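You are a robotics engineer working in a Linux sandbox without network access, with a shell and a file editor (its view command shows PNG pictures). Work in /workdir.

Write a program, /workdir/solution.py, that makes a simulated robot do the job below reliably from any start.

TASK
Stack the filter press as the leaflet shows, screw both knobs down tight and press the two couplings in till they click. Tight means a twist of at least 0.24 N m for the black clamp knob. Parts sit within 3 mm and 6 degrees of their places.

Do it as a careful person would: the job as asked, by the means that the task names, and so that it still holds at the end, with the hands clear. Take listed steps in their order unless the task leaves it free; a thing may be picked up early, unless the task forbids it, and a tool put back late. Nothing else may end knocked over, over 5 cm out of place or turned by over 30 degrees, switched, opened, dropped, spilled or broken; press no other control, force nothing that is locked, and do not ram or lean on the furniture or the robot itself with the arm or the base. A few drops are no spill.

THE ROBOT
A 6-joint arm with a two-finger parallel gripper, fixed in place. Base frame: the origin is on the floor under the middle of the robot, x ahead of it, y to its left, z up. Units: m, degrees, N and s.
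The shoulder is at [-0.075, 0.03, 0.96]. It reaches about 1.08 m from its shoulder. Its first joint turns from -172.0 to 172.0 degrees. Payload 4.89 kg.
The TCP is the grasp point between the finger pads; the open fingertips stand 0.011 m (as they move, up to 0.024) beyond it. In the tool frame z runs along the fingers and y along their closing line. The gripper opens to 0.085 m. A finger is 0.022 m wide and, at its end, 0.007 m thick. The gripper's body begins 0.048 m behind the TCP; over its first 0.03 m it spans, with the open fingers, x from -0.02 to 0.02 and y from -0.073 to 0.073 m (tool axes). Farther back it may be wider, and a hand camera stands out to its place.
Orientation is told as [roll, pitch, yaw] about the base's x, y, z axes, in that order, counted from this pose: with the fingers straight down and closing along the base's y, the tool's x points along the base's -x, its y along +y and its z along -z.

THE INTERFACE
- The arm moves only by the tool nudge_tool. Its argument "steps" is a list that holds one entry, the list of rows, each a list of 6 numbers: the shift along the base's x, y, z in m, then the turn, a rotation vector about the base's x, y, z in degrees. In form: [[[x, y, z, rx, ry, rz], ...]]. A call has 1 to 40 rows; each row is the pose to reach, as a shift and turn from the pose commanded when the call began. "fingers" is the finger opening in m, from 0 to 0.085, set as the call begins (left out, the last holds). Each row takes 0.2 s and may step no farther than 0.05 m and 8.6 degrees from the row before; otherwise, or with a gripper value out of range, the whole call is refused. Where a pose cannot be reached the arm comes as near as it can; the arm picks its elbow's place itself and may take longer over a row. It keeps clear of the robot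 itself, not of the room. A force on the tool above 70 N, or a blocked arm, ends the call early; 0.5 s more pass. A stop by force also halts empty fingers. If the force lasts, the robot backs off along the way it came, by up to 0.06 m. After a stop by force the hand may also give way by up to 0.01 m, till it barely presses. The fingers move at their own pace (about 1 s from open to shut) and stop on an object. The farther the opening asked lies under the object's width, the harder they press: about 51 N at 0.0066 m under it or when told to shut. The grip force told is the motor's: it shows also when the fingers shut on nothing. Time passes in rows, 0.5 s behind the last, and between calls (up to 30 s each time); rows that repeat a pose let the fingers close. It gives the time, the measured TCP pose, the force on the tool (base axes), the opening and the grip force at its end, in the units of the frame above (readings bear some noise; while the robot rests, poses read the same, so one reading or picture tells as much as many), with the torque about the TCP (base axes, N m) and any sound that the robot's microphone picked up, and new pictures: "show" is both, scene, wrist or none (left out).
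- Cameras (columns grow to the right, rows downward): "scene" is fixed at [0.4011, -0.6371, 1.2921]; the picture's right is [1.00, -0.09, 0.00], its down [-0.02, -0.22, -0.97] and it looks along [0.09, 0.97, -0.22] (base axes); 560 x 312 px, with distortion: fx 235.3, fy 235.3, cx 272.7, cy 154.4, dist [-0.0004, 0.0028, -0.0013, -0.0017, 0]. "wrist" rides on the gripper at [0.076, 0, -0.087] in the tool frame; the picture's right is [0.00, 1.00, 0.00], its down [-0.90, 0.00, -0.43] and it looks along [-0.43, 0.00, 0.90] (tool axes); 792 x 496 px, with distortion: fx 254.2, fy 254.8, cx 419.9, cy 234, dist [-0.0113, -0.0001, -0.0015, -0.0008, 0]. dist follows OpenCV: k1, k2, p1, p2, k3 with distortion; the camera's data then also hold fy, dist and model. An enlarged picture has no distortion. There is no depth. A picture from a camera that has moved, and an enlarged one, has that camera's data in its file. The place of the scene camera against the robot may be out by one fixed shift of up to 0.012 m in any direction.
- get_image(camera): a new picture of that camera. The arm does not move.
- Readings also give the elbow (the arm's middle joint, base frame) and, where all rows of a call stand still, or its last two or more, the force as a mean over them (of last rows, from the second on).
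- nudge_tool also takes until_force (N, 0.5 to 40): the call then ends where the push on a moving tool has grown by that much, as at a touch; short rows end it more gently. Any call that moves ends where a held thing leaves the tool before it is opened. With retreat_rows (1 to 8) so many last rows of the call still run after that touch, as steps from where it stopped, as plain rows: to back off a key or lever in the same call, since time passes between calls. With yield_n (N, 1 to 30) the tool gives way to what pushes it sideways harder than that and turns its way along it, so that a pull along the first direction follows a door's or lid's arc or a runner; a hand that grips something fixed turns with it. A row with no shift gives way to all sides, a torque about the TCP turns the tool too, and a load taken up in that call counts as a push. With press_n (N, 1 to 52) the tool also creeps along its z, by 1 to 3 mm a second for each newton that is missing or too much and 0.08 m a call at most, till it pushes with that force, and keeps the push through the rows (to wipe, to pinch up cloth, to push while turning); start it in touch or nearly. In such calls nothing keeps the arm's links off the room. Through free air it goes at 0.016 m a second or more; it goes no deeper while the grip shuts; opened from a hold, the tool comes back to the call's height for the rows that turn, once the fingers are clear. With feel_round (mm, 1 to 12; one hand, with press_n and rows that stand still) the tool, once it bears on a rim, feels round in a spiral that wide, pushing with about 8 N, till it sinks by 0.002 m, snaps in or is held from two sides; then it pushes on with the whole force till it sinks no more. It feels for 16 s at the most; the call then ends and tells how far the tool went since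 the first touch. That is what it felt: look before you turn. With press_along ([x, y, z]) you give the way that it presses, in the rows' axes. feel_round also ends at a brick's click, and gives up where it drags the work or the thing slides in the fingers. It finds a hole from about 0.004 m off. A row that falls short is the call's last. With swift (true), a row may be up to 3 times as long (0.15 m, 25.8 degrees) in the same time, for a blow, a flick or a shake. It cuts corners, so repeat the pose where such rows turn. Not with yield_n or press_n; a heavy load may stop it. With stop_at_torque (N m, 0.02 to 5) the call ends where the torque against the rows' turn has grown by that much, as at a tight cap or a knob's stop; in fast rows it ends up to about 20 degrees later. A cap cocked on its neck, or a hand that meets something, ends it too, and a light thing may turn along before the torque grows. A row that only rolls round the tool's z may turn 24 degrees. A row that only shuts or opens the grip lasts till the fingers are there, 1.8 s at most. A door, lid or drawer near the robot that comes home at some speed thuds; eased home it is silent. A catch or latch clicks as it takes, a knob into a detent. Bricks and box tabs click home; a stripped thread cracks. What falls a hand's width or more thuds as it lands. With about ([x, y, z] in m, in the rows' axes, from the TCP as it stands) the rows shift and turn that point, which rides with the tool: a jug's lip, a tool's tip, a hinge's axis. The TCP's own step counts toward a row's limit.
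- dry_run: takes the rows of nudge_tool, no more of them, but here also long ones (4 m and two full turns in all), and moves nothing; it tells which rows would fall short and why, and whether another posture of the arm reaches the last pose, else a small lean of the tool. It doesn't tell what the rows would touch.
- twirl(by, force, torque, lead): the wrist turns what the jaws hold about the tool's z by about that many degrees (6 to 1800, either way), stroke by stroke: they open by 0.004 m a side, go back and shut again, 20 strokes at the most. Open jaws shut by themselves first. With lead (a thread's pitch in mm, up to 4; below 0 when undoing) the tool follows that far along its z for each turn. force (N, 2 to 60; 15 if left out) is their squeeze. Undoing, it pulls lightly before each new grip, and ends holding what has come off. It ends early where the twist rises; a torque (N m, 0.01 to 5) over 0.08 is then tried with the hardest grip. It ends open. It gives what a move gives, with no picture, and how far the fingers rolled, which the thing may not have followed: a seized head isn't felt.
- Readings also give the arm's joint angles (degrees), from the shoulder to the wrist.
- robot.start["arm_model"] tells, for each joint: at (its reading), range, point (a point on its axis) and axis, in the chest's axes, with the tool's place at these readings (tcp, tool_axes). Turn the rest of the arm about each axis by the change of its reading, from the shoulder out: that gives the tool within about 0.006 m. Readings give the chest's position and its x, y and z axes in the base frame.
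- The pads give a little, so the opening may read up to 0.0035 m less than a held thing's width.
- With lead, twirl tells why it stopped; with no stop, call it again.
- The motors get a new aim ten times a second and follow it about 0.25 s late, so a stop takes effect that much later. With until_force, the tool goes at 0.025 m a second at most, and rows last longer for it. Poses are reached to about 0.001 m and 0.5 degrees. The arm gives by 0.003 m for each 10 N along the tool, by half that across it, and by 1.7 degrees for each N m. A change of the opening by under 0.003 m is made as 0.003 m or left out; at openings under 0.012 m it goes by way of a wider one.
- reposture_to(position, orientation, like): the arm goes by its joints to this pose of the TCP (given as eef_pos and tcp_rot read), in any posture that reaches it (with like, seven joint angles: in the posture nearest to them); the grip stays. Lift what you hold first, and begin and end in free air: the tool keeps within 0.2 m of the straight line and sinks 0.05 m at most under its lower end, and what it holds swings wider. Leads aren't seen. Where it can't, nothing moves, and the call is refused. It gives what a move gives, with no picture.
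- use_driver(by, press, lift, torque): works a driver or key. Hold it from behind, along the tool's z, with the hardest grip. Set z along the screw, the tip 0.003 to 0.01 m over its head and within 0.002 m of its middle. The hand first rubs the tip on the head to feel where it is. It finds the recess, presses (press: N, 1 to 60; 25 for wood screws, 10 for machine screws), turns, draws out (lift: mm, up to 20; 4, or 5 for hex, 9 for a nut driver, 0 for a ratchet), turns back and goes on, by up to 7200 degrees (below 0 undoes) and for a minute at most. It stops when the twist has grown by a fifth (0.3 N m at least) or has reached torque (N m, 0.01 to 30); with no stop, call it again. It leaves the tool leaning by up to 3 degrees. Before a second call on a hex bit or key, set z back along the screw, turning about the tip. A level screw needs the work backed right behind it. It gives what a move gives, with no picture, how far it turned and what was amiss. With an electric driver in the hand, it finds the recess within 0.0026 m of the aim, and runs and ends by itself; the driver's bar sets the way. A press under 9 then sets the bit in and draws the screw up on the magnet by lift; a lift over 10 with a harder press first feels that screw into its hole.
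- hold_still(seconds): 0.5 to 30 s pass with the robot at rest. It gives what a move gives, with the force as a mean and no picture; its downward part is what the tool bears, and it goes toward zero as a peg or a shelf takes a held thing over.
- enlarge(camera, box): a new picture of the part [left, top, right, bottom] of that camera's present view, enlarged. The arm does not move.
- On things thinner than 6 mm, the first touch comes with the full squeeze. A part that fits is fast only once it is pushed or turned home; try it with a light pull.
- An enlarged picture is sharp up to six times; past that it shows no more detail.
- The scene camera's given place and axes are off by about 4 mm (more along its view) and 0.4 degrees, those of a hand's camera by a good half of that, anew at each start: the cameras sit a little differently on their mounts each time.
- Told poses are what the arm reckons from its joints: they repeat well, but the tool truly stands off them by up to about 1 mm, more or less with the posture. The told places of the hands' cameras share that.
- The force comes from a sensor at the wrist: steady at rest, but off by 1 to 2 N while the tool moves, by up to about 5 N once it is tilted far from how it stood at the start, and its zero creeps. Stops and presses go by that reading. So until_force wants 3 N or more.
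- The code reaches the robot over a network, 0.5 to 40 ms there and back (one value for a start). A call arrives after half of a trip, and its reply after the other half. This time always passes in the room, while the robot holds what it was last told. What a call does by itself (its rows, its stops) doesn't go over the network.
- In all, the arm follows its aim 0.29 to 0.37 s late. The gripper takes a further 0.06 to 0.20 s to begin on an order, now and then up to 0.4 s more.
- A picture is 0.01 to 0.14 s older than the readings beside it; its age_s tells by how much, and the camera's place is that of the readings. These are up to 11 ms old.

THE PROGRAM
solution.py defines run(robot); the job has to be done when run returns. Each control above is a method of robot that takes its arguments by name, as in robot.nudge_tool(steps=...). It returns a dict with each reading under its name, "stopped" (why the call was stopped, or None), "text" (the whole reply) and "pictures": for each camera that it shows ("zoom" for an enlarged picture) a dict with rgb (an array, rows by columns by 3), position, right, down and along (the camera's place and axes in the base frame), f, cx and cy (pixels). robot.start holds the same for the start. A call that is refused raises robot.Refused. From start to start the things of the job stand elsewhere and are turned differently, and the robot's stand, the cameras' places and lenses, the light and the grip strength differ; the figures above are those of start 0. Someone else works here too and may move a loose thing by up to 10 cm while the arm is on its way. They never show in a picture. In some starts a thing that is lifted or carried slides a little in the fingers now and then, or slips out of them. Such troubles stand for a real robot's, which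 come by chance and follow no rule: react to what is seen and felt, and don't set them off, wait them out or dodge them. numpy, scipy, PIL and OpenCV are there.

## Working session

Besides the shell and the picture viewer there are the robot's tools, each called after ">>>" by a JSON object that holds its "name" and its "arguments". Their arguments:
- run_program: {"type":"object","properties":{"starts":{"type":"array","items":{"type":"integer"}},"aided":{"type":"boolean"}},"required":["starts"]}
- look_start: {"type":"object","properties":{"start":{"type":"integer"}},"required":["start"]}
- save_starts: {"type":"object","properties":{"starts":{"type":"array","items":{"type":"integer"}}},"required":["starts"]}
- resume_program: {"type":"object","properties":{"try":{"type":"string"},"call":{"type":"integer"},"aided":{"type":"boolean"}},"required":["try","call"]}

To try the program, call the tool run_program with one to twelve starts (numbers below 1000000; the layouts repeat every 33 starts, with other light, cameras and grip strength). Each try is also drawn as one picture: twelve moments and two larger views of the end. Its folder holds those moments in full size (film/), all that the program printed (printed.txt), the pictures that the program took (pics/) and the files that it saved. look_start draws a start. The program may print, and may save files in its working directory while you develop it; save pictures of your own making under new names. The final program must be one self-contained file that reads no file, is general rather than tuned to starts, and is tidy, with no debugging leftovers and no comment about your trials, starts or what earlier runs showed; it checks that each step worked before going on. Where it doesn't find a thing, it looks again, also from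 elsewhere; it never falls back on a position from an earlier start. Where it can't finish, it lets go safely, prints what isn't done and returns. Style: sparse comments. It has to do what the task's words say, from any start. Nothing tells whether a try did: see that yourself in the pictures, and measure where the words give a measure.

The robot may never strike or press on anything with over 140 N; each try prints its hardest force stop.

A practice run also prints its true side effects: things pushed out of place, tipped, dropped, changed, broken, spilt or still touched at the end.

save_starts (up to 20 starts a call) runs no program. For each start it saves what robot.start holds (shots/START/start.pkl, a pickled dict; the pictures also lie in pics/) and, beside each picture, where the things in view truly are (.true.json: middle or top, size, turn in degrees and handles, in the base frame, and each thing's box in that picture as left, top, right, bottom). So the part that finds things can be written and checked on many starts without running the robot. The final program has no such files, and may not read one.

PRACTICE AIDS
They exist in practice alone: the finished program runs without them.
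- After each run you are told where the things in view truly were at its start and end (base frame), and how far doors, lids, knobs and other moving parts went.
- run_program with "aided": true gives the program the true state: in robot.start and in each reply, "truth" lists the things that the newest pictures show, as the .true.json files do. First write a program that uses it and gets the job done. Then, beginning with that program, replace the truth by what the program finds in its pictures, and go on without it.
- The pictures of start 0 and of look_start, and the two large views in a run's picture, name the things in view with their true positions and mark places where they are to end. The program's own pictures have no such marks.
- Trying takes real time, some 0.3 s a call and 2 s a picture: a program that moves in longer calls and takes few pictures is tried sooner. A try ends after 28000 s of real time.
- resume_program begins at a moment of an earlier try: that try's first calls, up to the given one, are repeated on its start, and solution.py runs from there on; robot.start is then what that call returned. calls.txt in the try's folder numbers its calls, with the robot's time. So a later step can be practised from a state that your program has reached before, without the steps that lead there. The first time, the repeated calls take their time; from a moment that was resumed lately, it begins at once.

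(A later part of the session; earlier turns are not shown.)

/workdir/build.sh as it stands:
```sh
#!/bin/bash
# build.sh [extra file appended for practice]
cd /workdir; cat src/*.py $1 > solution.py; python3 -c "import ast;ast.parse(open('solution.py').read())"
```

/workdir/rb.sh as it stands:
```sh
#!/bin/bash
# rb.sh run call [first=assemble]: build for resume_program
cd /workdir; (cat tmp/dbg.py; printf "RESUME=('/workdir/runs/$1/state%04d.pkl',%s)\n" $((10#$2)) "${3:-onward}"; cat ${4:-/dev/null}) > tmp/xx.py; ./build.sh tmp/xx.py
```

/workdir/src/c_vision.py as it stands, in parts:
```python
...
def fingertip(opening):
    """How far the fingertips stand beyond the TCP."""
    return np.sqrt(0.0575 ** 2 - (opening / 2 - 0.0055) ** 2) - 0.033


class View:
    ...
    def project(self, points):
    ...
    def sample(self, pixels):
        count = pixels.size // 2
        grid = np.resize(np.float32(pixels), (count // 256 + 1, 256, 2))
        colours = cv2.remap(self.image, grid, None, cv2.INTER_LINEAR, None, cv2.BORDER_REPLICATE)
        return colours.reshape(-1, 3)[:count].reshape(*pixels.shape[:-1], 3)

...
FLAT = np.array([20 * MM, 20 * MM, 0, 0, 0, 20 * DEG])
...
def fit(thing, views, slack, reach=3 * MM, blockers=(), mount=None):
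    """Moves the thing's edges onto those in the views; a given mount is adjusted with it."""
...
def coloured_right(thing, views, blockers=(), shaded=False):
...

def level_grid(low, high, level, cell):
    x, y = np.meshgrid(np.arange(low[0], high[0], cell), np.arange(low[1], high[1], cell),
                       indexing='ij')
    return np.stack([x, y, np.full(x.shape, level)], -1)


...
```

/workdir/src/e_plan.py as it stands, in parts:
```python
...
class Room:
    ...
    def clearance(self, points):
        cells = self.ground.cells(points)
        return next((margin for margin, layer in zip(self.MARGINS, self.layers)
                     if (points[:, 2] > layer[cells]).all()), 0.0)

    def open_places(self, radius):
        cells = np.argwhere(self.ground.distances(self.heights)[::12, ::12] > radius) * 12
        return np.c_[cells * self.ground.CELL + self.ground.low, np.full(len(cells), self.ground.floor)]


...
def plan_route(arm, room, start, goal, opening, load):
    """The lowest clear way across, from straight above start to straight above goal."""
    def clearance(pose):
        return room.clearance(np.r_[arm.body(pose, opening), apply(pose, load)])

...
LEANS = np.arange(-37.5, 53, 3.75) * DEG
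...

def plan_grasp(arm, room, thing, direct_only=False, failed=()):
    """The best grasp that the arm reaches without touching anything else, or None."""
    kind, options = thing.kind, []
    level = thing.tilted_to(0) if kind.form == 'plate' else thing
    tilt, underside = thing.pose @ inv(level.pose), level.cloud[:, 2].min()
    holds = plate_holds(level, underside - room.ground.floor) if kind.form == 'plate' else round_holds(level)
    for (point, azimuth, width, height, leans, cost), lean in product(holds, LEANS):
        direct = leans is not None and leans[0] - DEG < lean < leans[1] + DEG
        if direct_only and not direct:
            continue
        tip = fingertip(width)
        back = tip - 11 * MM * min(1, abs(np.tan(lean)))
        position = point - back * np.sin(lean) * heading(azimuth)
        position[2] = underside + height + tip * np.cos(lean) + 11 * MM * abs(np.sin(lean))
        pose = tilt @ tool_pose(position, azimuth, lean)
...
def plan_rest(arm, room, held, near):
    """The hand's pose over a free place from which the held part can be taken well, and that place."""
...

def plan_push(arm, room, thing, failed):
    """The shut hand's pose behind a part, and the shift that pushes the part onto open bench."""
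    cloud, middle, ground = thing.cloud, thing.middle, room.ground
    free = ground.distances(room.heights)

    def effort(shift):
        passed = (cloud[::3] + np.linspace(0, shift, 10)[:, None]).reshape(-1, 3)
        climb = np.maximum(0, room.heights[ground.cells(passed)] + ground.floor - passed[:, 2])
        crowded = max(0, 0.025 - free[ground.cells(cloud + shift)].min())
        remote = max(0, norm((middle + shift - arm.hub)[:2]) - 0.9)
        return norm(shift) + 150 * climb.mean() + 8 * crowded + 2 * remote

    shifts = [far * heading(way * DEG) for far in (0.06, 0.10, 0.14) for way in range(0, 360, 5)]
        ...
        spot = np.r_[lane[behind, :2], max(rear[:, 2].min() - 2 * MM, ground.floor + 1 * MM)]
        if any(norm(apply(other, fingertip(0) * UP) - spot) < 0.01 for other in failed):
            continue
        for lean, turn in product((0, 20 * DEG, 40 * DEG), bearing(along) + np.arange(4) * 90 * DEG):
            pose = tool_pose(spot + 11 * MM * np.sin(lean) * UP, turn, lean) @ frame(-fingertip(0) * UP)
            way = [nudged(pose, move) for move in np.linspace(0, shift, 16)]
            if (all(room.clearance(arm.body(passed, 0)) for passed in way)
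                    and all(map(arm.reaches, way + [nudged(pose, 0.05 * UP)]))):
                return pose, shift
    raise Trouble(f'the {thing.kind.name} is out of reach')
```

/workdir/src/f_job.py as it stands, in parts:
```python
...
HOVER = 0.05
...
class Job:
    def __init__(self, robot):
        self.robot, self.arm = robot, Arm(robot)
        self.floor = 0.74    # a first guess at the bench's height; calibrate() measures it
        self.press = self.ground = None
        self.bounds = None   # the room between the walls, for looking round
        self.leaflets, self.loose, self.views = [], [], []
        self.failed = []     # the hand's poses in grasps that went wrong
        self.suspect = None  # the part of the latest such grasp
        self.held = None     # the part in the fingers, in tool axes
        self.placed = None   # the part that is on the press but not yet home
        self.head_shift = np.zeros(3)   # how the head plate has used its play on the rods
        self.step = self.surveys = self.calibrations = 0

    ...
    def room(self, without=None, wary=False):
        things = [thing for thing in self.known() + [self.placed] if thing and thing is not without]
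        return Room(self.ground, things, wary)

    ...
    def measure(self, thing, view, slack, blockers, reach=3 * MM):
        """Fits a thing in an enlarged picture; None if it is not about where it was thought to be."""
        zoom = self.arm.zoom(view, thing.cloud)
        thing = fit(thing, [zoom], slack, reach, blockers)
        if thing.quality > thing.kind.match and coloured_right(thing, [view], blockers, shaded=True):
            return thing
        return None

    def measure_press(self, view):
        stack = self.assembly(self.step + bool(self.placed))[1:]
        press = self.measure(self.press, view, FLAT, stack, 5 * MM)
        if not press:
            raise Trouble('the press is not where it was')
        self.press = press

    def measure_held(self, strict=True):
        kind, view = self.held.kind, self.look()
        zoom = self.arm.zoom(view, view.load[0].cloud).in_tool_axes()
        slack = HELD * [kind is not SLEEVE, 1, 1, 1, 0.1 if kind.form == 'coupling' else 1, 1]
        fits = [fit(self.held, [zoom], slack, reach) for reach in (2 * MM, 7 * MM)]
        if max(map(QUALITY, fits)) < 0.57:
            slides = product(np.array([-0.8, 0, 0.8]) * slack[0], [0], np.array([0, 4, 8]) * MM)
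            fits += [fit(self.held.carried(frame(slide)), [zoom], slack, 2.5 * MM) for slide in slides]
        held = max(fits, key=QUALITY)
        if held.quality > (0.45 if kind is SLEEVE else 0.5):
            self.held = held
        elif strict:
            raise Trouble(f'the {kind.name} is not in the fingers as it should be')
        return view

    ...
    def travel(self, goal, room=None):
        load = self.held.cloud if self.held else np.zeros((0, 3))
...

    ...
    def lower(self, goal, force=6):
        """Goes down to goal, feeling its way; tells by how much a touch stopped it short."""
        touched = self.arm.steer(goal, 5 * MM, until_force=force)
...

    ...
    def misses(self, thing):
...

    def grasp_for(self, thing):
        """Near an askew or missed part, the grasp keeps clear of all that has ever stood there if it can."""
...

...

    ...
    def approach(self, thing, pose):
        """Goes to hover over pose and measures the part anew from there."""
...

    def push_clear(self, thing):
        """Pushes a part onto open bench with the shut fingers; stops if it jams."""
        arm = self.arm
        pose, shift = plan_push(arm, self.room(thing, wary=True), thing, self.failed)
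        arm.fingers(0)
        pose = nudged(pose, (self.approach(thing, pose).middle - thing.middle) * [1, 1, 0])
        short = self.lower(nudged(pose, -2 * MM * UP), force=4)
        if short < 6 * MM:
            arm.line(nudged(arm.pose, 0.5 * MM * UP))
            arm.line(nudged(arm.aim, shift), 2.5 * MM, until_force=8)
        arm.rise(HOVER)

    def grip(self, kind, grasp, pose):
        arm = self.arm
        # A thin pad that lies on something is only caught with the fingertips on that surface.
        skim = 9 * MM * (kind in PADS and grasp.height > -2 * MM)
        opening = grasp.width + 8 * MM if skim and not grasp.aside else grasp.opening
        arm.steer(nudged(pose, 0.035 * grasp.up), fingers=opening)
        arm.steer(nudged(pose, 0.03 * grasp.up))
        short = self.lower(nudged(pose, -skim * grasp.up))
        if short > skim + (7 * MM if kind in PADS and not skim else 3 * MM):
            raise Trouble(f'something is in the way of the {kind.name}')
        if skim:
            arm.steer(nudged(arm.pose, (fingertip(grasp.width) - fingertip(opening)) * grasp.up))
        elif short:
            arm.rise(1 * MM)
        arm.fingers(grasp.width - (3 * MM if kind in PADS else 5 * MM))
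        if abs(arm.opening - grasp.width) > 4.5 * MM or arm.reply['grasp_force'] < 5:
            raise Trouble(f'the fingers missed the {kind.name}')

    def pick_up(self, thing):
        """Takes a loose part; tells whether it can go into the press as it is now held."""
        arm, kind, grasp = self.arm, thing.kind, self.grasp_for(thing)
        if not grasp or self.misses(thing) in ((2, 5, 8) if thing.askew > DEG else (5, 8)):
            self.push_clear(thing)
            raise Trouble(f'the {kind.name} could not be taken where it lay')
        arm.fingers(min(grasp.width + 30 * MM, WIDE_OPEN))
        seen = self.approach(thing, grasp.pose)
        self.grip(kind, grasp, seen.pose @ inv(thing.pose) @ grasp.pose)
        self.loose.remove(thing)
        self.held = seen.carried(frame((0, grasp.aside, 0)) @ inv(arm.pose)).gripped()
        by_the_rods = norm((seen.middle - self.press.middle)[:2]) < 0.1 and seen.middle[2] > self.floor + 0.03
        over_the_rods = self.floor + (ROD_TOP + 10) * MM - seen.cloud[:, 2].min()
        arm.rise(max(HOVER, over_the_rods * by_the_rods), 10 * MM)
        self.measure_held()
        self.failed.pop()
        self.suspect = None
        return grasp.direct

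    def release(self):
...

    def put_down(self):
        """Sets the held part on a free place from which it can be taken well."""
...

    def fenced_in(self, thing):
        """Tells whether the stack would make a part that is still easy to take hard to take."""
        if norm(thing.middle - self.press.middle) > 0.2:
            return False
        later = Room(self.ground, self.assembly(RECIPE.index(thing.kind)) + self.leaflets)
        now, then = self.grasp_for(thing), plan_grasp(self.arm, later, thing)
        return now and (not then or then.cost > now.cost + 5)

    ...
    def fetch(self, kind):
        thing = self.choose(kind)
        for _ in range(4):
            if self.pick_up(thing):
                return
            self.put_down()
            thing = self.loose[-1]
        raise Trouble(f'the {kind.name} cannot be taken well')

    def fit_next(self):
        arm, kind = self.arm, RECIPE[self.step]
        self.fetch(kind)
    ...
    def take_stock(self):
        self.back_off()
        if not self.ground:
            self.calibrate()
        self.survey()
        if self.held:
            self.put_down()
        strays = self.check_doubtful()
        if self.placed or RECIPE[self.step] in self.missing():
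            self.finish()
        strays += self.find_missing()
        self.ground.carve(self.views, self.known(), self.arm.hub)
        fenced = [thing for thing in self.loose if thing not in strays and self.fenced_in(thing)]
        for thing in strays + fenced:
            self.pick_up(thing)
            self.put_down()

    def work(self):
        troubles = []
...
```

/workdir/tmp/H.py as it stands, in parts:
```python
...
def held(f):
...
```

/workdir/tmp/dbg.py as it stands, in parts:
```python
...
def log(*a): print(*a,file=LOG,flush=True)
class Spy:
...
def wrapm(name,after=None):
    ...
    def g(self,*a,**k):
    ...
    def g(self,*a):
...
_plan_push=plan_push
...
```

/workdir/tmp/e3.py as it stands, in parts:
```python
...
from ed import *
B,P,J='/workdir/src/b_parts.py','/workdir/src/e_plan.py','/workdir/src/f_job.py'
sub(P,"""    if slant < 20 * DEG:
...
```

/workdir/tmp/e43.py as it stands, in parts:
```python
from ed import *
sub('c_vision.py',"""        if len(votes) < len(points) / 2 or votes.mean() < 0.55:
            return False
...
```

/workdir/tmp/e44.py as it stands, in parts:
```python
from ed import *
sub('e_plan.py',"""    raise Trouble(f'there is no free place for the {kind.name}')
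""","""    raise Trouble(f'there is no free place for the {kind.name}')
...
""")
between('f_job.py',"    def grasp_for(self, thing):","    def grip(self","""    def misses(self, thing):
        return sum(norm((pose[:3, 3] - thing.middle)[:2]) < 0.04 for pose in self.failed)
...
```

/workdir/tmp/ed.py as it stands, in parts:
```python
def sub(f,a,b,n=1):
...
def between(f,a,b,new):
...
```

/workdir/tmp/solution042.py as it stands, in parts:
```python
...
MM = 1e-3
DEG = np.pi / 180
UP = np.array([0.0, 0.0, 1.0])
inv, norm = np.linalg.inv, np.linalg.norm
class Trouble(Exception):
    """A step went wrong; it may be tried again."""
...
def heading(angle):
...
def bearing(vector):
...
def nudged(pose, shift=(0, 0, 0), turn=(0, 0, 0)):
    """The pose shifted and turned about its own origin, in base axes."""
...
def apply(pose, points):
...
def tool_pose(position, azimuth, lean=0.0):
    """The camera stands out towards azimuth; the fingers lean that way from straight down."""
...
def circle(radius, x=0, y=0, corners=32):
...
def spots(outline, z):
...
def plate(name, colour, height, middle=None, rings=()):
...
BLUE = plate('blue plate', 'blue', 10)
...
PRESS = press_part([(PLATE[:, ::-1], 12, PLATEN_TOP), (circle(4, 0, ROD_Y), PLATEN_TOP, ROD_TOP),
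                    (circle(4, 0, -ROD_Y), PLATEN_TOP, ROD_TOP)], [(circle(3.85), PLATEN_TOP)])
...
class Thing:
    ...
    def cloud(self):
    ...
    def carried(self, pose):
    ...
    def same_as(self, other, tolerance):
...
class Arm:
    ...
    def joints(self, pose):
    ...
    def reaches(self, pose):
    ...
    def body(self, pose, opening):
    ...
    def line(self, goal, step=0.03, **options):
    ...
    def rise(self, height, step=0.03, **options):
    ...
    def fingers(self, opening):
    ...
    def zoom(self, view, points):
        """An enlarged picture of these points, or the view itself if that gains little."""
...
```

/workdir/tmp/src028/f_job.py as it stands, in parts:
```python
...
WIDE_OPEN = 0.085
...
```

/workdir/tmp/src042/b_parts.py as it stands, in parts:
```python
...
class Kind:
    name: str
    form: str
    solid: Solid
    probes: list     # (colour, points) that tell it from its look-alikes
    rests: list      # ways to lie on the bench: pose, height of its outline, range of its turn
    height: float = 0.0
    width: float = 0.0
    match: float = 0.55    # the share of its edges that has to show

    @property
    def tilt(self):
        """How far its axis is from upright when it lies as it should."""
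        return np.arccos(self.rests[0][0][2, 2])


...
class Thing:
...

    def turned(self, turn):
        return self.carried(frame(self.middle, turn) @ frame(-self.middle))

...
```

```bash
cd /workdir/src && export OMP_NUM_THREADS=1 && cp -r ../src ../tmp/src047 && cat > ../tmp/e1.py <<'E'
from ed import *
sub('c_vision.py','''def level_grid(low''','''def shows_grooves(plate, view):
    """A drain plate has dark rings on its upper face only."""
    rings = np.array([spots(circle(radius, corners=24), 10) for radius in np.arange(2, 17, 0.5)])
    blue = view.sample(view.project(apply(plate.pose, rings)))[..., 2]
    return np.median(np.log(blue + 4).std(0)) > 0.06


def level_grid(low''')
sub('e_plan.py','def plan_grasp(arm, room, thing, direct_only=False, failed=()):','def plan_grasp(arm, room, thing, direct_only=False, failed=(), among=LEANS):')
sub('e_plan.py','lean in product(holds, LEANS):','lean in product(holds, among):')
sub('e_plan.py','''def plan_push(arm, room, thing, failed):
    """The shut hand's pose behind a part, and the shift that pushes the part onto open bench."""''','''def plan_tip_over(arm, room, held, near):
    """The hand's pose that stands the held plate on its tip, leaning past upright, and the way back."""
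    lean = next(lean for lean in np.arange(50, 180) * DEG
                if held.carried(tool_pose((0, 0, 0), 0, lean)).tilt > 105 * DEG)
    places = sorted(room.open_places(0.08), key=lambda place: norm(place - near[:3, 3]))
    for place, turn in product(places, (0, -30, 30, -60, 60)):
        azimuth = bearing(place - arm.hub) + turn * DEG
        hand, back = tool_pose(place + 0.03 * heading(azimuth), azimuth, lean), -0.11 * heading(azimuth)
        hand = nudged(hand, (place[2] - held.carried(hand).cloud[:, 2].min()) * UP)
        way = [nudged(hand, share * back + lift * UP) for share in (0, 0.5, 1) for lift in (0, 0.05)]
        if all(arm.reaches(pose) and room.clearance(arm.body(pose, WIDE_OPEN)) >= 8 * MM for pose in way):
            return hand, back
    raise Trouble(f'there is no free place for the {held.kind.name}')


def plan_push(arm, room, thing, failed):
    """The shut hand's pose behind a part and the shift that pushes it onto open bench, or None."""''')
sub('e_plan.py','''        return norm(shift) + 150 * climb.mean() + 8 * crowded + 2 * remote
''','''        uphill = max(0, -shift @ thing.pose[:3, 2]) * (thing.kind.form == 'plate')
        return norm(shift) + 150 * climb.mean() + 8 * crowded + 2 * remote + 20 * uphill
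''')
sub('e_plan.py','''                return pose, shift
    raise Trouble(f'the {thing.kind.name} is out of reach')
''','''                return pose, shift
    return None
''')
sub('f_job.py','''        self.placed = None   # the part''','''        self.face_down = False   # it is a drain plate with its grooves underneath
        self.placed = None   # the part''')
sub('f_job.py','''        press = self.measure(self.press, view, FLAT, stack, 5 * MM)
        if not press:
            raise Trouble('the press is not where it was')
''','''        press = fit(self.press, [self.arm.zoom(view, self.press.cloud)], FLAT, 5 * MM, stack)
        plain = press.same_as(self.press, 3 * MM) or coloured_right(press, [view], stack, shaded=True)
        if press.quality <= PRESS.match or not plain:
            raise Trouble('the press is not where it was')
''')
sub('f_job.py','''            self.held = held
        elif strict:''','''            self.held, self.face_down = held, kind is BLUE and not shows_grooves(held, zoom)
        elif strict:''')
between('f_job.py','    def push_clear(self','    def grip(','''    def push_clear(self, thing, pose, shift):
        """Pushes a part onto open bench with the shut fingers; stops if it jams."""
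        arm = self.arm
        arm.fingers(0)
        pose = nudged(pose, (self.approach(thing, pose).middle - thing.middle) * [1, 1, 0])
        if self.lower(nudged(pose, -2 * MM * UP), force=4) < 6 * MM:
            arm.line(nudged(arm.pose, 0.5 * MM * UP))
            arm.line(nudged(arm.aim, shift), 2.5 * MM, until_force=8)
        arm.rise(HOVER)

''')
between('f_job.py','    def pick_up(self','        arm.fingers(min(grasp.width + 30','''    def pick_up(self, thing):
        """Takes a loose part; tells whether it can go into the press as it is now held."""
        grasp = self.grasp_for(thing)
        stubborn = not grasp or self.misses(thing) in ((2, 5, 8) if thing.askew > DEG else (5, 8))
        if stubborn and thing.quality > thing.kind.match + 0.18:
            push = plan_push(self.arm, self.room(thing, wary=True), thing, self.failed)
            if push:
                self.push_clear(thing, *push)
                raise Trouble(f'the {thing.kind.name} could not be taken where it lay')
        self.take(thing, grasp)
        return grasp.direct and not self.face_down

    def take(self, thing, grasp):
        arm, kind = self.arm, thing.kind
        if not grasp:
            raise Trouble(f'the {kind.name} is out of reach')
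''')
sub('f_job.py','''        self.suspect = None
        return grasp.direct
''','''        self.suspect = None
''')
sub('f_job.py','''    def fenced_in(self''','''    def turn_over(self, plate):
        """Stands a plate on its tip and lets it sink onto its other face."""
        arm = self.arm
        self.take(plate, plan_grasp(arm, self.room(plate), plate, failed=self.failed, among=LEANS[:3]))
        pose, back = plan_tip_over(arm, self.room(), self.held, arm.aim)
        self.travel(nudged(pose, 0.03 * UP))
        self.lower(nudged(pose, -3 * MM * UP), force=4)
        self.release()
        arm.line(nudged(arm.aim, back), 5 * MM)

    def fenced_in(self''')
sub('f_job.py','''            thing = self.loose[-1]
''','''            thing = self.loose[-1]
            if self.face_down:
                self.turn_over(thing)
                raise Trouble(f'the {kind.name} lay face down')
''')
sub('f_job.py','''        for thing in strays + fenced:
            self.pick_up(thing)
            self.put_down()
''','''        for thing in strays + fenced:
            if thing.quality > thing.kind.match + 0.18 or self.grasp_for(thing):
                self.pick_up(thing)
                self.put_down()
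''')
E
cat ../tmp/ed.py; PYTHONPATH=../tmp python3 ../tmp/e1.py; cd ..; ./build.sh; sed -n '/def pick_up/,/def release/p' src/f_job.py; sed -n 55,72p tmp/dbg.py | cut -c1-250; tail -4 tmp/dbg.py
```

```text
def sub(f,a,b,n=1):
    s=open(f).read(); assert s.count(a)>=1,(f,a); assert n==0 or s.count(a)==n,(f,a,s.count(a)); open(f,'w').write(s.replace(a,b))
def between(f,a,b,new):
    s=open(f).read(); i=s.index(a); j=s.index(b,i+1) if b else len(s); open(f,'w').write(s[:i]+new+s[j:])
    def pick_up(self, thing):
        """Takes a loose part; tells whether it can go into the press as it is now held."""
        grasp = self.grasp_for(thing)
        stubborn = not grasp or self.misses(thing) in ((2, 5, 8) if thing.askew > DEG else (5, 8))
        if stubborn and thing.quality > thing.kind.match + 0.18:
            push = plan_push(self.arm, self.room(thing, wary=True), thing, self.failed)
            if push:
                self.push_clear(thing, *push)
                raise Trouble(f'the {thing.kind.name} could not be taken where it lay')
        self.take(thing, grasp)
        return grasp.direct and not self.face_down

    def take(self, thing, grasp):
        arm, kind = self.arm, thing.kind
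        if not grasp:
            raise Trouble(f'the {kind.name} is out of reach')
        arm.fingers(min(grasp.width + 30 * MM, WIDE_OPEN))
        seen = self.approach(thing, grasp.pose)
        self.grip(kind, grasp, seen.pose @ inv(thing.pose) @ grasp.pose)
        self.loose.remove(thing)
        self.held = seen.carried(frame((0, grasp.aside, 0)) @ inv(arm.pose)).gripped()
        by_the_rods = norm((seen.middle - self.press.middle)[:2]) < 0.1 and seen.middle[2] > self.floor + 0.03
        over_the_rods = self.floor + (ROD_TOP + 10) * MM - seen.cloud[:, 2].min()
        arm.rise(max(HOVER, over_the_rods * by_the_rods), 10 * MM)
        self.measure_held()
        self.failed.pop()
        self.suspect = None

    def release(self):
def grip(j,kind,g,pose):
    if not g.direct or g.cost>3: log(f'#{j.robot.n} grasp cost {g.cost:.1f} w{g.width*1e3:.0f} h{g.height*1e3:.1f} lean {np.degrees(np.arccos(min(1,-g.pose[2,2])))*np.sign(g.pose[2,0]):.0f}')
    try: _grip(j,kind,g,pose)
    except Trouble: log(f'   opening {j.arm.opening} F {j.arm.reply["grasp_force"]}'); raise
Job.grip=grip
def held_after(j,r,b):
    if SAVE: pickle.dump((j.robot.pic[1],j.arm.pose,j.arm.opening,j.arm.mount,j.held.kind.name,b['held'].pose,j.held.pose,j.robot.truth),open(f'held{j.robot.n:04d}.pkl','wb'))
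    return f'{j.held.kind.name} q{j.held.quality:.2f} {delta(b["held"].pose,j.held.pose)} '+terr(j,j.held.carried(j.arm.pose))
wrapm('measure_held',held_after)
_measure=Job.measure
def measure(self,thing,view,slack,blockers,reach=3*MM):
    r=_measure(self,thing,view,slack,blockers,reach)
    if r is None or SAVE>1: pickle.dump((self.robot.pic[1],self.arm.pose,self.arm.opening,self.arm.mount,thing.kind.name,thing.pose,[(b.kind.name,b.pose) for b in blockers],self.robot.truth,view.image.astype(np.uint8),None,view.focal,view.centre,view
    log(f'#{self.robot.n}   measure {thing.kind.name}', 'NONE' if r is None else f'q{r.quality:.2f} {delta(thing.pose,r.pose)} '+terr(self,r))
    return r
Job.measure=measure
KINDS={k.name:k for k in RECIPE+[PRESS,LEAFLET]}
def pack(t): return t and (t.kind.name,t.pose,t.quality)
    log('end',spy.n,spy.t,time.time()-t)
_plan_push=plan_push
def plan_push(arm,rooms,t,failed):
    t0=time.process_time(); p,s=_plan_push(arm,rooms,t,failed); log(f'   PUSH {t.kind.name} askew {t.askew/DEG:.0f} at {t.middle*1e3} spot {(apply(p,(0,0,fingertip(0)))-t.middle)*1e3} shift {s*1e3} lean {np.degrees(np.arccos(min(1,-p[2,2]))):.0f} wary {rooms.clearance(arm.body(nudged(p,s/2),0))} cpu {time.process_time()-t0:.1f}'); return p,s
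```

```bash
cd /workdir/src && export OMP_NUM_THREADS=1 && cat > ../tmp/e1.py <<'E'
from ed import *
sub('f_job.py','thing.quality > thing.kind.match + 0.18','thing.certain',2)
sub('b_parts.py','''    def turned(self, turn):''','''    @property
    def certain(self):
        return self.quality > self.kind.match + 0.2

    def turned(self, turn):''')
s=open('../tmp/dbg.py').read()
s=s[:s.index('_plan_push=plan_push')]+'''_plan_push=plan_push
def plan_push(arm,room,t,failed):
    r=_plan_push(arm,room,t,failed)
    log(f'   PUSH {t.kind.name} askew {t.askew/DEG:.0f} at {t.middle*1e3}', r and f'spot {(apply(r[0],(0,0,fingertip(0)))-t.middle)*1e3} shift {r[1]*1e3}'); return r
wrapm('turn_over',lambda j,r,b,t:f'F={j.arm.force} '+str([x for x in j.robot.truth or [] if 'blue' in x['name']]))
'''
open('../tmp/dbg.py','w').write(s)
E
PYTHONPATH=../tmp python3 ../tmp/e1.py; cd ..; ./build.sh; cat > tmp/t82.py <<'E'
from Y import *
for run in ['047_start%d'%n for n in (9,10,12,13,16,19,20,22,24,27)]:
    f=sorted(glob.glob(f'/workdir/runs/{run}/state*.pkl')); j=next(x for x in map(state,f) if len(x.loose)>14); arm=j.arm
    out=[]
    for t in [t for t in j.loose if t.kind is BLUE][:2]:
        t0=time.time(); g=j.grasp_for(t); held=t.carried(inv(g.pose)); arm.reply['opening']=0.056
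        room=j.room(t); pose,part=plan_rest(arm,room,held,g.pose)
        g2=plan_grasp(arm,room,part,among=LEANS[:3])
        if not g2: out.append('nograsp'); continue
        h=part.carried(inv(g2.pose))
        try:
            p,b=plan_tip_over(arm,room,h,g2.pose); r=plan_route(arm,room,nudged(g2.pose,0.05*UP),nudged(p,0.03*UP),0.056,h.cloud)
            out.append((round(g2.width*1e3),round(np.degrees(np.arccos(-p[2,2]))),round(norm(p[:3,3]-g2.pose[:3,3]),2),np.round(arm.joints(p)/DEG).astype(int).tolist(),round(max(q[2,3] for q in r)-0.74,2),round(time.time()-t0,1)))
        except Trouble as e: out.append((str(e),round(time.time()-t0,1)))
    print(run,out)
E
cd tmp; timeout 400 python3 t82.py
```

```text
047_start9 [(56, 75, np.float64(0.05), [44, 56, 98, 161, 15, 97], np.float64(0.09), 0.2), (56, 76, np.float64(0.26), [19, 37, 130, 129, 18, 50], np.float64(0.12), 0.4)]
047_start10 [(56, 75, np.float64(0.23), [28, 42, 123, 142, 16, 67], np.float64(0.18), 0.3), (56, 76, np.float64(0.19), [28, 42, 123, 140, 15, 65], np.float64(0.12), 0.4)]
047_start12 [(56, 76, np.float64(0.34), [-3, 35, 133, 125, 19, 46], np.float64(0.24), 0.6), (56, 75, np.float64(0.05), [29, 41, 124, 140, 17, 64], np.float64(0.15), 0.3)]
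047_start13 [(56, 76, np.float64(0.04), [43, 43, 122, 141, 15, 66], np.float64(0.09), 0.2), (56, 76, np.float64(0.05), [28, 39, 127, 133, 17, 56], np.float64(0.09), 0.2)]
047_start16 [(56, 75, np.float64(0.05), [21, 38, 128, 135, 18, 57], np.float64(0.09), 0.2), (56, 76, np.float64(0.2), [38, 43, 121, 142, 15, 67], np.float64(0.09), 0.4)]
047_start19 [(56, 75, np.float64(0.04), [-24, 47, 115, 151, 15, 79], np.float64(0.18), 0.3), (56, 76, np.float64(0.05), [-16, 43, 121, 142, 15, 67], np.float64(0.09), 0.2)]
047_start20 [(56, 76, np.float64(0.04), [12, 36, 132, 127, 19, 48], np.float64(0.15), 0.3), (56, 76, np.float64(0.11), [45, 43, 121, 143, 15, 68], np.float64(0.09), 0.2)]
047_start22 [(56, 75, np.float64(0.24), [50, 72, 63, 160, 17, 116], np.float64(0.12), 0.3), (56, 76, np.float64(0.05), [41, 43, 121, 143, 15, 68], np.float64(0.15), 0.3)]
047_start24 [(56, 75, np.float64(0.05), [54, 54, 101, 160, 15, 95], np.float64(0.09), 0.2), (56, 75, np.float64(0.05), [54, 54, 101, 160, 15, 95], np.float64(0.09), 0.2)]
047_start27 [(56, 76, np.float64(0.24), [45, 42, 123, 140, 15, 64], np.float64(0.09), 0.4), (56, 76, np.float64(0.24), [45, 42, 123, 140, 15, 64], np.float64(0.09), 0.4)]
```

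```bash
cd /workdir/src && export OMP_NUM_THREADS=1 && cat > ../tmp/e1.py <<'E'
from ed import *
sub('e_plan.py','''    for place, turn in product(places, (0, -30, 30, -60, 60)):
''','''    # Pointing aslant towards the robot, the level hand has its wrist above it and clear of the bench.
    for place, turn in product(places, (135, -135, 150, -150, 120, -120, 180)):
''')
E
PYTHONPATH=../tmp python3 ../tmp/e1.py; cd ..; ./build.sh; cd tmp; timeout 400 python3 t82.py | sed 's/np.float64//g'
```

```text
047_start9 [(56, 75, (0.14), [55, 64, 55, 48, 55, 11], (0.09), 0.3), (56, 76, (0.17), [55, 65, 54, 46, 55, 10], (0.12), 0.3)]
047_start10 [(56, 75, (0.27), [42, 59, 66, 51, 68, 6], (0.15), 0.3), (56, 76, (0.23), [42, 60, 65, 50, 68, 6], (0.15), 0.3)]
047_start12 [(56, 76, (0.39), [65, 62, 59, 49, 55, 10], (0.12), 0.4), (56, 75, (0.04), [66, 61, 62, 54, 132, -14], (0.15), 0.3)]
047_start13 [(56, 76, (0.05), [59, 63, 57, 46, 67, 6], (0.12), 0.3), (56, 76, (0.04), [69, 55, 76, 60, 132, -13], (0.15), 0.3)]
047_start16 [(56, 75, (0.05), [37, 54, 76, 56, 69, 6], (0.12), 0.2), (56, 76, (0.17), [52, 65, 54, 46, 55, 10], (0.12), 0.3)]
047_start19 [(56, 75, (0.05), [12, 60, 65, 61, 144, -21], (0.09), 0.2), (56, 76, (0.05), [-1, 64, 56, 47, 55, 10], (0.12), 0.2)]
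047_start20 [(56, 76, (0.05), [56, 51, 84, 64, 132, -13], (0.09), 0.2), (56, 76, (0.08), [55, 63, 58, 48, 55, 10], (0.12), 0.2)]
047_start22 [(56, 75, (0.25), [42, 60, 64, 50, 68, 6], (0.15), 0.3), (56, 76, (0.04), [51, 60, 65, 52, 56, 10], (0.18), 0.3)]
047_start24 [(56, 75, (0.1), [63, 65, 54, 47, 55, 11], (0.12), 0.3), (56, 75, (0.1), [63, 65, 54, 47, 55, 11], (0.12), 0.3)]
047_start27 [(56, 76, (0.22), [59, 64, 57, 48, 55, 10], (0.12), 0.3), (56, 76, (0.22), [59, 64, 57, 48, 55, 10], (0.12), 0.3)]
```

```bash
cd /workdir && ls runs/047_start20/state0108.pkl && cat > tmp/flip.py <<'E'
_choose=Job.choose; FL=[]
def choose(j,kind):
    if kind is BLUE and FL: return min((t for t in j.loose if t.kind is BLUE),key=lambda t:norm(t.middle-FL[-1]))
    return _choose(j,kind)
Job.choose=choose
_pd=Job.put_down
def put_down(j):
    fd=j.face_down; _pd(j); log('   face_down',fd)
    if fd: FL.append(j.loose[-1].middle)
Job.put_down=put_down
_fn=Job.fit_next
def fit_next(j):
    if j.step>=1: raise SystemExit
    _fn(j)
Job.fit_next=fit_next
E
./rb.sh 047_start20 108 stock tmp/flip.py
```

```text
runs/047_start20/state0108.pkl
```

>>> {"name": "resume_program", "arguments": {"try": "047_start20", "call": 108, "aided": true}}

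```text
start 20: the program ran to its end; ended at 502 s after 147 calls; force stops 0; side effects: none; picture: runs/048_start20/film.png
truly, at the start (base frame, m): blue drain plate middle [0.437, 0.578, 0.745], turned 135.0 degrees; white filter pad middle [0.795, 0.368, 0.756], turned -38.0 degrees; yellow spacer frame middle [0.287, 0.551, 0.745], turned -99.0 degrees; blue drain plate middle [0.526, 0.612, 0.745], turned -47.0 degrees; black filter pad middle [0.85, 0.439, 0.756], turned -38.0 degrees; yellow spacer frame middle [0.321, 0.722, 0.745], turned 154.0 degrees; blue drain plate middle [0.564, 0.711, 0.745], turned -43.0 degrees; brown filter pad middle [0.74, 0.296, 0.756], turned -38.0 degrees; yellow spacer frame middle [0.537, 0.871, 0.745], turned -29.0 degrees; steel head plate middle [0.636, 0.192, 0.747], turned 73.0 degrees; white sleeve middle [0.678, 0.099, 0.751], turned -89.0 degrees; black clamp knob middle [0.794, 0.189, 0.75], turned -48.0 degrees; black clamp knob middle [0.957, 0.347, 0.75], turned -103.0 degrees; red inlet coupling middle [0.445, 0.446, 0.748], turned -129.0 degrees; green outlet coupling middle [0.454, 0.709, 0.748], turned -152.0 degrees
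truly, at the end (base frame, m): blue drain plate middle [0.66, 0.504, 0.781], turned 135.0 degrees; white filter pad middle [0.795, 0.368, 0.756], turned -38.0 degrees; yellow spacer frame middle [0.287, 0.551, 0.745], turned -99.0 degrees; blue drain plate middle [0.526, 0.612, 0.745], turned -47.0 degrees; black filter pad middle [0.85, 0.439, 0.756], turned -38.0 degrees; yellow spacer frame middle [0.321, 0.722, 0.745], turned 154.0 degrees; blue drain plate middle [0.322, 0.404, 0.745], turned -50.0 degrees; brown filter pad middle [0.74, 0.296, 0.756], turned -38.0 degrees; yellow spacer frame middle [0.537, 0.871, 0.745], turned -29.0 degrees; steel head plate middle [0.636, 0.192, 0.747], turned 73.0 degrees; white sleeve middle [0.89, 0.25, 0.751], turned 48.0 degrees; white sleeve middle [0.678, 0.099, 0.751], turned -89.0 degrees; black clamp knob middle [0.794, 0.189, 0.75], turned -48.0 degrees; black clamp knob middle [0.957, 0.347, 0.75], turned -103.0 degrees; red inlet coupling middle [0.445, 0.446, 0.748], turned -129.0 degrees; filter press base middle [0.651, 0.495, 0.817], turned -45.0 degrees
Trouble: the blue plate lay face down
Traceback (most recent call last):
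  File "solution.py", line 1858, in run
    try: resume(spy,*RESUME) if RESUME else _run(spy)
         ~~~~~~^^^^^^^^^^^^^
  File "solution.py", line 1849, in resume
    first(j)
    ~~~~~^^^
  File "solution.py", line 1854, in stock
    def stock(j): j.work(); j.withdraw()
                  ~~~~~~^^
  File "solution.py", line 1736, in work
    self.fit_next()
    ~~~~~~~~~~~~~^^
  File "solution.py", line 1879, in fit_next
    if j.step>=1: raise SystemExit
                  ^^^^^^^^^^^^^^^^
SystemExit
```

```bash
cd /workdir; grep -v "^ *UNKNOWN" runs/048_start20/log.txt | cut -c1-420 | head -90
```

```text
--- #108 take_stock 0 blue plate
#124 t245 s0 survey cpu 21 leaflets [0.98] loose 15/16 blu0.93 blu0.68 whi0.84 yel0.95 yel0.92 yel0.89 bla0.74 bro0.83 hea0.89 sle0.87 sle0.83 kno0.83 kno0.77 gre0.64 red0.73
#130 t272 s0 sight NONE seat err [57.68 -0.99  7.  ]
#139 t294 s0 inspect blue plate q0.82 tilt 18 at [601.82 505.8  774.03] err [-0.18  0.8   0.03] true tilt 161 -> blue plate q0.96 tilt 18 at [601.61 505.35 774.96] err [-0.39  0.35  0.96] true tilt 161
#139 STRAYS missing ['blue plate'] cpu 13 found 1
#143   measure blue plate q0.98 d=[ 0.05  0.17 -0.62] r=[ 1.47 -0.71  0.44] err [-0.39  0.39  0.31]
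#143 grasp cost 26.0 w56 h1.5 lean -32
#146 t312 s0 lower short 0.0 F=[0.8 1.1 0.1] d=[0.65 0.06 0.44] r=[-0.11 -0.16  0.44]
#150 t317 s0 measure_held blue plate q0.92 d=[-0.13  0.11  0.45] r=[ 0.61 -0.28 -0.19] err [-0.33 -0.41 -0.08]
#150 t317 s0 pick_up blue plate direct=False opening=0.056 F=21.8 lean=33 askew=18
#153 t321 s0 measure_held blue plate q0.95 d=[-0.04  0.01  0.07] r=[ 0.02 -0.04 -0.04] err [-0.19 -0.39 -0.14]
      #154 nudge_tool stop=stopped in row 8: the force on the tool changed by as much as was aske [] p=[0.4873, 0.3337, 0.765] F=[0.1, 0.6, 0.8] open=0.056 
#154 t324 s0 lower short 1.5 F=[0.1 0.6 0.8] d=[-0.43  0.38  1.55] r=[ 0.06 -0.13 -0.07]
#156 t327 s0 put_down 
   face_down True
--- #156 fit_next 0 blue plate
#160   measure blue plate q0.94 d=[ 0.24  0.55 -0.22] r=[-0.  -0.   0.2] err [ 0.54 -0.64 -0.22]
#163 t335 s0 lower short 0.0 F=[ 0.1  0.1 -0.1] d=[0.86 0.04 0.21] r=[ 0.12 -0.26 -0.36]
#167 t339 s0 measure_held blue plate q0.88 d=[-0.2   0.25 -0.12] r=[-0.13 -0.38  0.23] err [ 0.09 -0.34 -0.3 ]
#167 t339 s0 pick_up blue plate direct=False opening=0.056 F=21.8 lean=0 askew=0
#170 t341 s0 measure_held blue plate q0.88 d=[-0.01 -0.01  0.01] r=[-0.02  0.02  0.  ] err [ 0.38 -0.35 -0.11]
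      #171 nudge_tool stop=stopped in row 8: the force on the tool changed by as much as was aske [] p=[0.4922, 0.3318, 0.7615] F=[0.0, -0.6, 0.8] open=0.056 
#171 t343 s0 lower short 1.0 F=[ 0.  -0.6  0.8] d=[0.02 0.16 0.99] r=[-0.07 -0.19 -0.1 ]
#173 t346 s0 put_down 
   face_down True
#177   measure blue plate q0.99 d=[ 0.02  0.39 -0.21] r=[-0.   -0.    0.08] err [ 0.32  0.21 -0.21]
#177 grasp cost 14.3 w56 h1.5 lean -30
#180 t355 s0 lower short 0.0 F=[0.2 1.5 0.6] d=[-0.44 -0.   -0.04] r=[ 0.08 -0.03  0.05]
#184 t358 s0 measure_held blue plate q0.94 d=[-0.38 -0.34  0.09] r=[-0.07 -0.1   0.04] err [ 0.54 -0.45  0.2 ]
      #186 nudge_tool stop=stopped in row 8: the force on the tool changed by as much as was aske [] p=[0.4634, 0.3435, 0.7977] F=[-0.3, -3.7, -2.9] open=0.056 
#186 t367 s0 lower short 3.6 F=[-0.3 -3.7 -2.9] d=[-0.17  0.23  3.61] r=[-0.07  0.03  0.13]
#188 t374 s0 turn_over F=[-0.7 -3.5 -3. ] [{'name': 'blue drain plate', 'centre': [0.464, 0.345, 0.745], 'size': [0.114, 0.056, 0.01], 'yaw': 160.0, 'tilt': 0, 'foot_top_z': [0.74, 0.75]}, {'name': 'blue drain plate', 'centre': [0.526, 0.612, 0.745], 'size': [0.114, 0.056, 0.01], 'yaw': -47.0, 'tilt': 0, 'foot_top_z': [0.74, 0.75]}, {'name': 'blue drain plate', 'centre': [0.68, 0.594, 0.752], 'size': [0.114, 0.056, 0
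TROUBLE the blue plate lay face down
--- #188 take_stock 0 blue plate
#203 t400 s0 survey cpu 23 leaflets [0.98] loose 16/16 blu0.97 blu0.95 blu0.64 whi0.82 yel0.98 yel0.93 yel0.92 bla0.72 bro0.80 hea0.91 sle0.92 sle0.91 kno0.84 kno0.80 gre0.70 red0.77
#212 t433 s0 inspect blue plate q0.64 tilt 0 at [679.77 593.71 745.  ] err [-0.23 -0.29 -7.  ] true tilt 15 -> blue plate q0.96 tilt 14 at [679.51 593.81 751.98] err [-0.49 -0.19 -0.02] true tilt 15
#216   measure blue plate q0.97 d=[ 0.33 -0.03 -0.25] r=[0.14 0.22 0.17] err [-0.14 -0.22 -0.27]
#216 grasp cost 17.0 w69 h-5.5 lean -13
#219 t449 s0 lower short 0.0 F=[-0.2 -0.4  3. ] d=[-0.19  0.02  1.39] r=[ 0.31 -0.59  0.22]
#223 t453 s0 measure_held blue plate q0.80 d=[-0.03 -1.95  1.65] r=[ 3.15 -1.47  0.96] err [ 0.97 -0.04  0.23]
#223 t453 s0 pick_up blue plate direct=False opening=0.0687 F=20.4 lean=13 askew=14
#226 t461 s0 measure_held blue plate q0.96 d=[-0.06 -0.06  0.11] r=[ 1.15 -0.54 -0.15] err [ 0.04 -0.59 -0.11]
      #227 nudge_tool stop=stopped in row 8: the force on the tool changed by as much as was aske [] p=[0.3231, 0.4013, 0.7617] F=[0.1, -0.3, 1.1] open=0.0687 
#227 t464 s0 lower short 2.9 F=[ 0.1 -0.3  1.1] d=[-0.37 -0.15  2.89] r=[ 0.2   0.03 -0.  ]
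#229 t467 s0 put_down 
   face_down False
--- #229 fit_next 0 blue plate
#233   measure blue plate q0.94 d=[ 0.75 -0.21 -0.61] r=[ 0.    0.   -0.34] err [ 0.39 -0.5  -0.61]
#236 t477 s0 lower short 0.0 F=[-0.2  0.   0.2] d=[ 0.01  0.1  -0.81] r=[-0.15  0.16 -0.05]
#240 t481 s0 measure_held blue plate q0.86 d=[ 0.15 -0.11 -0.43] r=[-0.11 -0.33  0.07] err [-0.22 -0.44  0.42]
#240 t481 s0 pick_up blue plate direct=True opening=0.056 F=20.5 lean=0 askew=0
#244 t488 s0 measure_held blue plate q0.85 d=[ 0.04 -0.01 -0.24] r=[0.06 0.3  0.01] err [-0.38  0.11  0.56]
#247 t495 s0 lower short 0.0 F=[-0.2 -0.3  0.4] d=[0.18 0.23 0.16] r=[ 0.09 -0.13  0.04]
#247 t495 s0 insert 
#255 t502 s0 sight q1.00 off [0.45 0.41 0.03] err [0.29 0.41 0.03] seat err [-0.16 -0.01  0.  ]
Traceback (most recent call last):
  File "solution.py", line 1858, in run
    try: resume(spy,*RESUME) if RESUME else _run(spy)
         ~~~~~~^^^^^^^^^^^^^
  File "solution.py", line 1849, in resume
    first(j)
    ~~~~~^^^
  File "solution.py", line 1854, in stock
    def stock(j): j.work(); j.withdraw()
                  ~~~~~~^^
  File "solution.py", line 1736, in work
    self.fit_next()
    ~~~~~~~~~~~~~^^
  File "solution.py", line 1879, in fit_next
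    if j.step>=1: raise SystemExit
                  ^^^^^^^^^^^^^^^^
SystemExit

end 255 501.8 252.93452501296997
```

```bash
cd /workdir; for r in 12 27; do echo == $r; grep -v "^ *UNKNOWN" runs/047_start$r/log.txt | grep -B7 "TROUBLE something\|TROUBLE the knob\|could not be" | grep "TROUBLE\|inspect\|PUSH\|grasp cost\|lower short\|NONE\|put_down\|measure_held" | grep -v sight | cut -c1-200 | head -48; done
```

```text
== 12
#68 t128 s0 lower short 3.4 F=[0.1 0.  1.5] d=[-0.32  0.08  3.43] r=[ 0.28 -0.06  0.1 ]
TROUBLE something is in the way of the blue plate
#426 grasp cost 23.6 w69 h1.5 lean -15
#429 t887 s6 lower short 11.6 F=[-0.6 -1.4  1.3] d=[-0.17  0.76 11.61] r=[0.   0.   0.21]
TROUBLE something is in the way of the blue plate
#453 t944 s6 inspect blue plate q0.94 tilt 0 at [419.14 423.92 745.06] err [-0.86 -0.08  0.06] true tilt 0 -> blue plate q0.98 tilt 1 at [419.36 424.14 746.  ] err [-0.64  0.14  1.  ] true tilt 0
#457 grasp cost 22.3 w69 h0.6 lean 22
#460 t964 s6 lower short 12.5 F=[-0.8 -1.1  1.8] d=[ 0.08  0.24 12.45] r=[-0.18  0.05  0.46]
TROUBLE something is in the way of the blue plate
#484 t1016 s6 inspect blue plate q0.88 tilt 0 at [419.37 424.23 745.06] err [-0.63  0.23  0.06] true tilt 0 -> blue plate q0.93 tilt 0 at [419.85 424.32 745.06] err [-0.15  0.32  0.06] true tilt 0
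#488 grasp cost 24.1 w69 h1.5 lean -30
#491 t1034 s6 lower short 13.9 F=[-0.3 -0.7  1.9] d=[-0.03 -0.17 13.87] r=[0.19 0.05 0.29]
TROUBLE something is in the way of the blue plate
#515 t1088 s6 inspect blue plate q0.93 tilt 0 at [418.9  424.43 745.06] err [-1.1   0.43  0.06] true tilt 0 -> blue plate q0.97 tilt 0 at [419.67 424.45 745.06] err [-0.33  0.45  0.06] true tilt 0
#520 grasp cost 25.2 w69 h1.5 lean 38
#523 t1110 s6 lower short 6.3 F=[ 0.5 -1.6  0.8] d=[ 1.02 -0.24  6.33] r=[ 0.3  -0.83 -0.46]
TROUBLE something is in the way of the blue plate
#547 t1163 s6 inspect blue plate q0.91 tilt 0 at [419.18 424.49 745.06] err [-0.82  0.49  0.06] true tilt 0 -> blue plate q0.97 tilt 1 at [419.2  423.81 746.41] err [-0.8  -0.19  1.41] true tilt 0
#551 grasp cost 23.3 w69 h0.1 lean 37
#554 t1182 s6 lower short 15.5 F=[ 0.4 -1.9  2.1] d=[ 0.18  0.01 15.46] r=[ 0.14 -0.16 -0.31]
TROUBLE something is in the way of the blue plate
#578 t1236 s6 inspect blue plate q0.88 tilt 0 at [419.28 424.38 745.06] err [-0.72  0.38  0.06] true tilt 0 -> blue plate q0.96 tilt 0 at [419.71 424.18 745.06] err [-0.29  0.18  0.06] true tilt 0
   PUSH blue plate askew 0 at [419.71 424.18 745.06] spot [ 60.11 -21.9    3.07] shift [-59.09  10.42   0.  ] lean 40 wary 0.014 cpu 0.1
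#583 t1257 s6 lower short 0.0 F=[1.5 0.6 0.9] d=[ 0.45 -0.38  0.61] r=[ 0.11  0.06 -0.04]
TROUBLE the blue plate could not be taken where it lay
#611 t1318 s6 inspect green coupling q0.58 tilt 90 at [710.63 340.44 748.3 ] err [-0.37  0.44  0.3 ] true tilt 90 -> green coupling q0.86 tilt 90 at [711.16 340.24 748.34] err [0.16 0.24 0.34] true ti
   PUSH blue plate askew 0 at [383.07 451.71 745.06] spot [ 12.85 -72.88  -4.  ] shift [-10.42  59.09   0.  ] lean 0 wary 0.004 cpu 0.0
#616 t1335 s6 lower short 0.0 F=[ 0.3 -0.5  0.5] d=[0.57 0.22 0.61] r=[0. 0. 0.]
TROUBLE the blue plate could not be taken where it lay
#938 t2034 s13 measure_held knob q0.86 d=[ 0.57  0.45 -1.93] r=[ 0.26 -4.07  0.17] err [-1.27  0.15  1.64]
#941 t2038 s13 measure_held knob q0.87 d=[-0.35  0.    0.27] r=[-0.02 -0.57  0.01] err [0.22 0.92 1.11]
#942 t2040 s13 lower short 0.0 F=[ 1.4 -1.2  0.1] d=[-0.47 -0.36 -0.33] r=[0.04 0.17 0.16]
#944 t2043 s13 put_down 
#948   measure knob NONE
TROUBLE the knob is not where it was
#990 t2130 s13 measure_held knob q0.87 d=[ 0.37 -0.34 -1.85] r=[-0.17 -3.65  0.  ] err [-0.51 -0.61  2.02]
#993 t2134 s13 measure_held knob q0.87 d=[-0.42 -0.07  0.26] r=[-0.09 -0.76  0.13] err [0.31 0.3  1.25]
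#994 t2136 s13 lower short 0.0 F=[ 1.7 -0.9 -0.2] d=[ 0.14 -0.    0.55] r=[-0.04 -0.17  0.04]
#996 t2139 s13 put_down 
#1000   measure knob NONE
TROUBLE the knob is not where it was
#1031 t2206 s13 inspect knob q0.77 tilt 40 at [682.78 214.23 754.06] err [-0.22  0.23  0.06] true tilt 42 -> knob q0.77 tilt 42 at [682.78 213.98 754.53] err [-0.22 -0.02  0.53] true tilt 42
   PUSH knob askew 42 at [682.78 213.98 754.53] spot [-39.39  -6.95  -4.18] shift [59.09 10.42  0.  ] lean 0 wary 0.014 cpu 0.0
#1036 t2224 s13 lower short 0.0 F=[1.2 0.  0.5] d=[-0.1  -0.46 -0.18] r=[ 0.07 -0.39 -0.1 ]
TROUBLE the knob could not be taken where it lay
#1067 t2288 s13 inspect knob q0.68 tilt 142 at [917.77  -7.9  761.77] FALSE -> NONE
#1073 t2302 s13 inspect knob q0.74 tilt 43 at [729.01 210.71 754.94] err [0.01 0.71 0.94] true tilt 43 -> knob q0.90 tilt 42 at [728.78 210.13 754.53] err [-0.22  0.13  0.53] true tilt 43
   PUSH knob askew 42 at [728.78 210.13 754.53] spot [-39.39  -6.95  -6.31] shift [59.09 10.42  0.  ] lean 0 wary 0.014 cpu 0.0
== 27
#567 t967 s12 measure_held knob q0.76 d=[ 1.23  0.55 -1.12] r=[ 0.46 -0.68 -0.49] err [-0.74  0.28 -0.14]
#570 t972 s12 measure_held knob q0.87 d=[ 3.2  -0.1   1.41] r=[-0.16  2.    0.37] err [-0.57  0.83  1.09]
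#571 t974 s12 lower short 2.3 F=[-4.7  2.9  0. ] d=[-1.02  0.56  2.25] r=[-0.06  0.1   0.08]
#573 t977 s12 put_down 
#577   measure knob NONE
TROUBLE the knob is not where it was
#693 t1367 s13 inspect knob q0.77 tilt 148 at [753.17 376.33 761.83] err [-0.83  0.33  0.83] true tilt 147 -> knob q0.87 tilt 148 at [753.42 376.44 761.95] err [-0.58  0.44  0.95] true tilt 147
#697 grasp cost 20.7 w35 h1.5 lean 0
#700 t1387 s13 lower short 6.3 F=[-1.4 -1.5  0.1] d=[-0.23  0.27  6.28] r=[-0.09  0.21 -0.17]
TROUBLE something is in the way of the knob
#731 t1451 s13 inspect knob q0.80 tilt 149 at [753.24 376.02 760.94] err [-0.76  0.02 -0.06] true tilt 148 -> knob q0.92 tilt 148 at [753.39 376.28 761.39] err [-0.61  0.28  0.39] true tilt 148
#735 grasp cost 20.9 w35 h1.5 lean 0
#738 t1472 s13 lower short 6.9 F=[-1.3 -1.5  0.1] d=[-0.51  0.38  6.85] r=[ 0.14  0.01 -0.14]
TROUBLE something is in the way of the knob
#769 t1539 s13 inspect knob q0.77 tilt 153 at [752.19 374.68 760.01] err [-0.81  0.68  0.01] true tilt 152 -> knob q0.91 tilt 152 at [752.43 374.79 760.93] err [-0.57  0.79  0.93] true tilt 152
   PUSH knob askew 152 at [752.43 374.79 760.93] spot [-34.64  14.72  -3.23] shift [ 45.96 -38.57   0.  ] lean 0 wary 0.004 cpu 0.2
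#774 t1559 s13 lower short 0.0 F=[-1.1 -1.6 -0.5] d=[-0.24  0.27 -0.04] r=[-0.28 -0.03  0.3 ]
TROUBLE the knob could not be taken where it lay
#808 t1630 s13 inspect knob q0.85 tilt 179 at [783.82 356.33 751.3 ] FALSE -> knob q0.96 tilt 180 at [784.4  356.22 750.28] FALSE
   PUSH knob askew 180 at [784.4  356.22 750.28] spot [-30.22 -22.23  -2.43] shift [56.38 20.52  0.  ] lean 40 wary 0.014 cpu 0.3
#813 t1649 s13 lower short 1.2 F=[-2.8  0.2  0.8] d=[-0.17 -0.16  1.19] r=[ 0.11 -0.29  0.14]
TROUBLE the knob could not be taken where it lay
```

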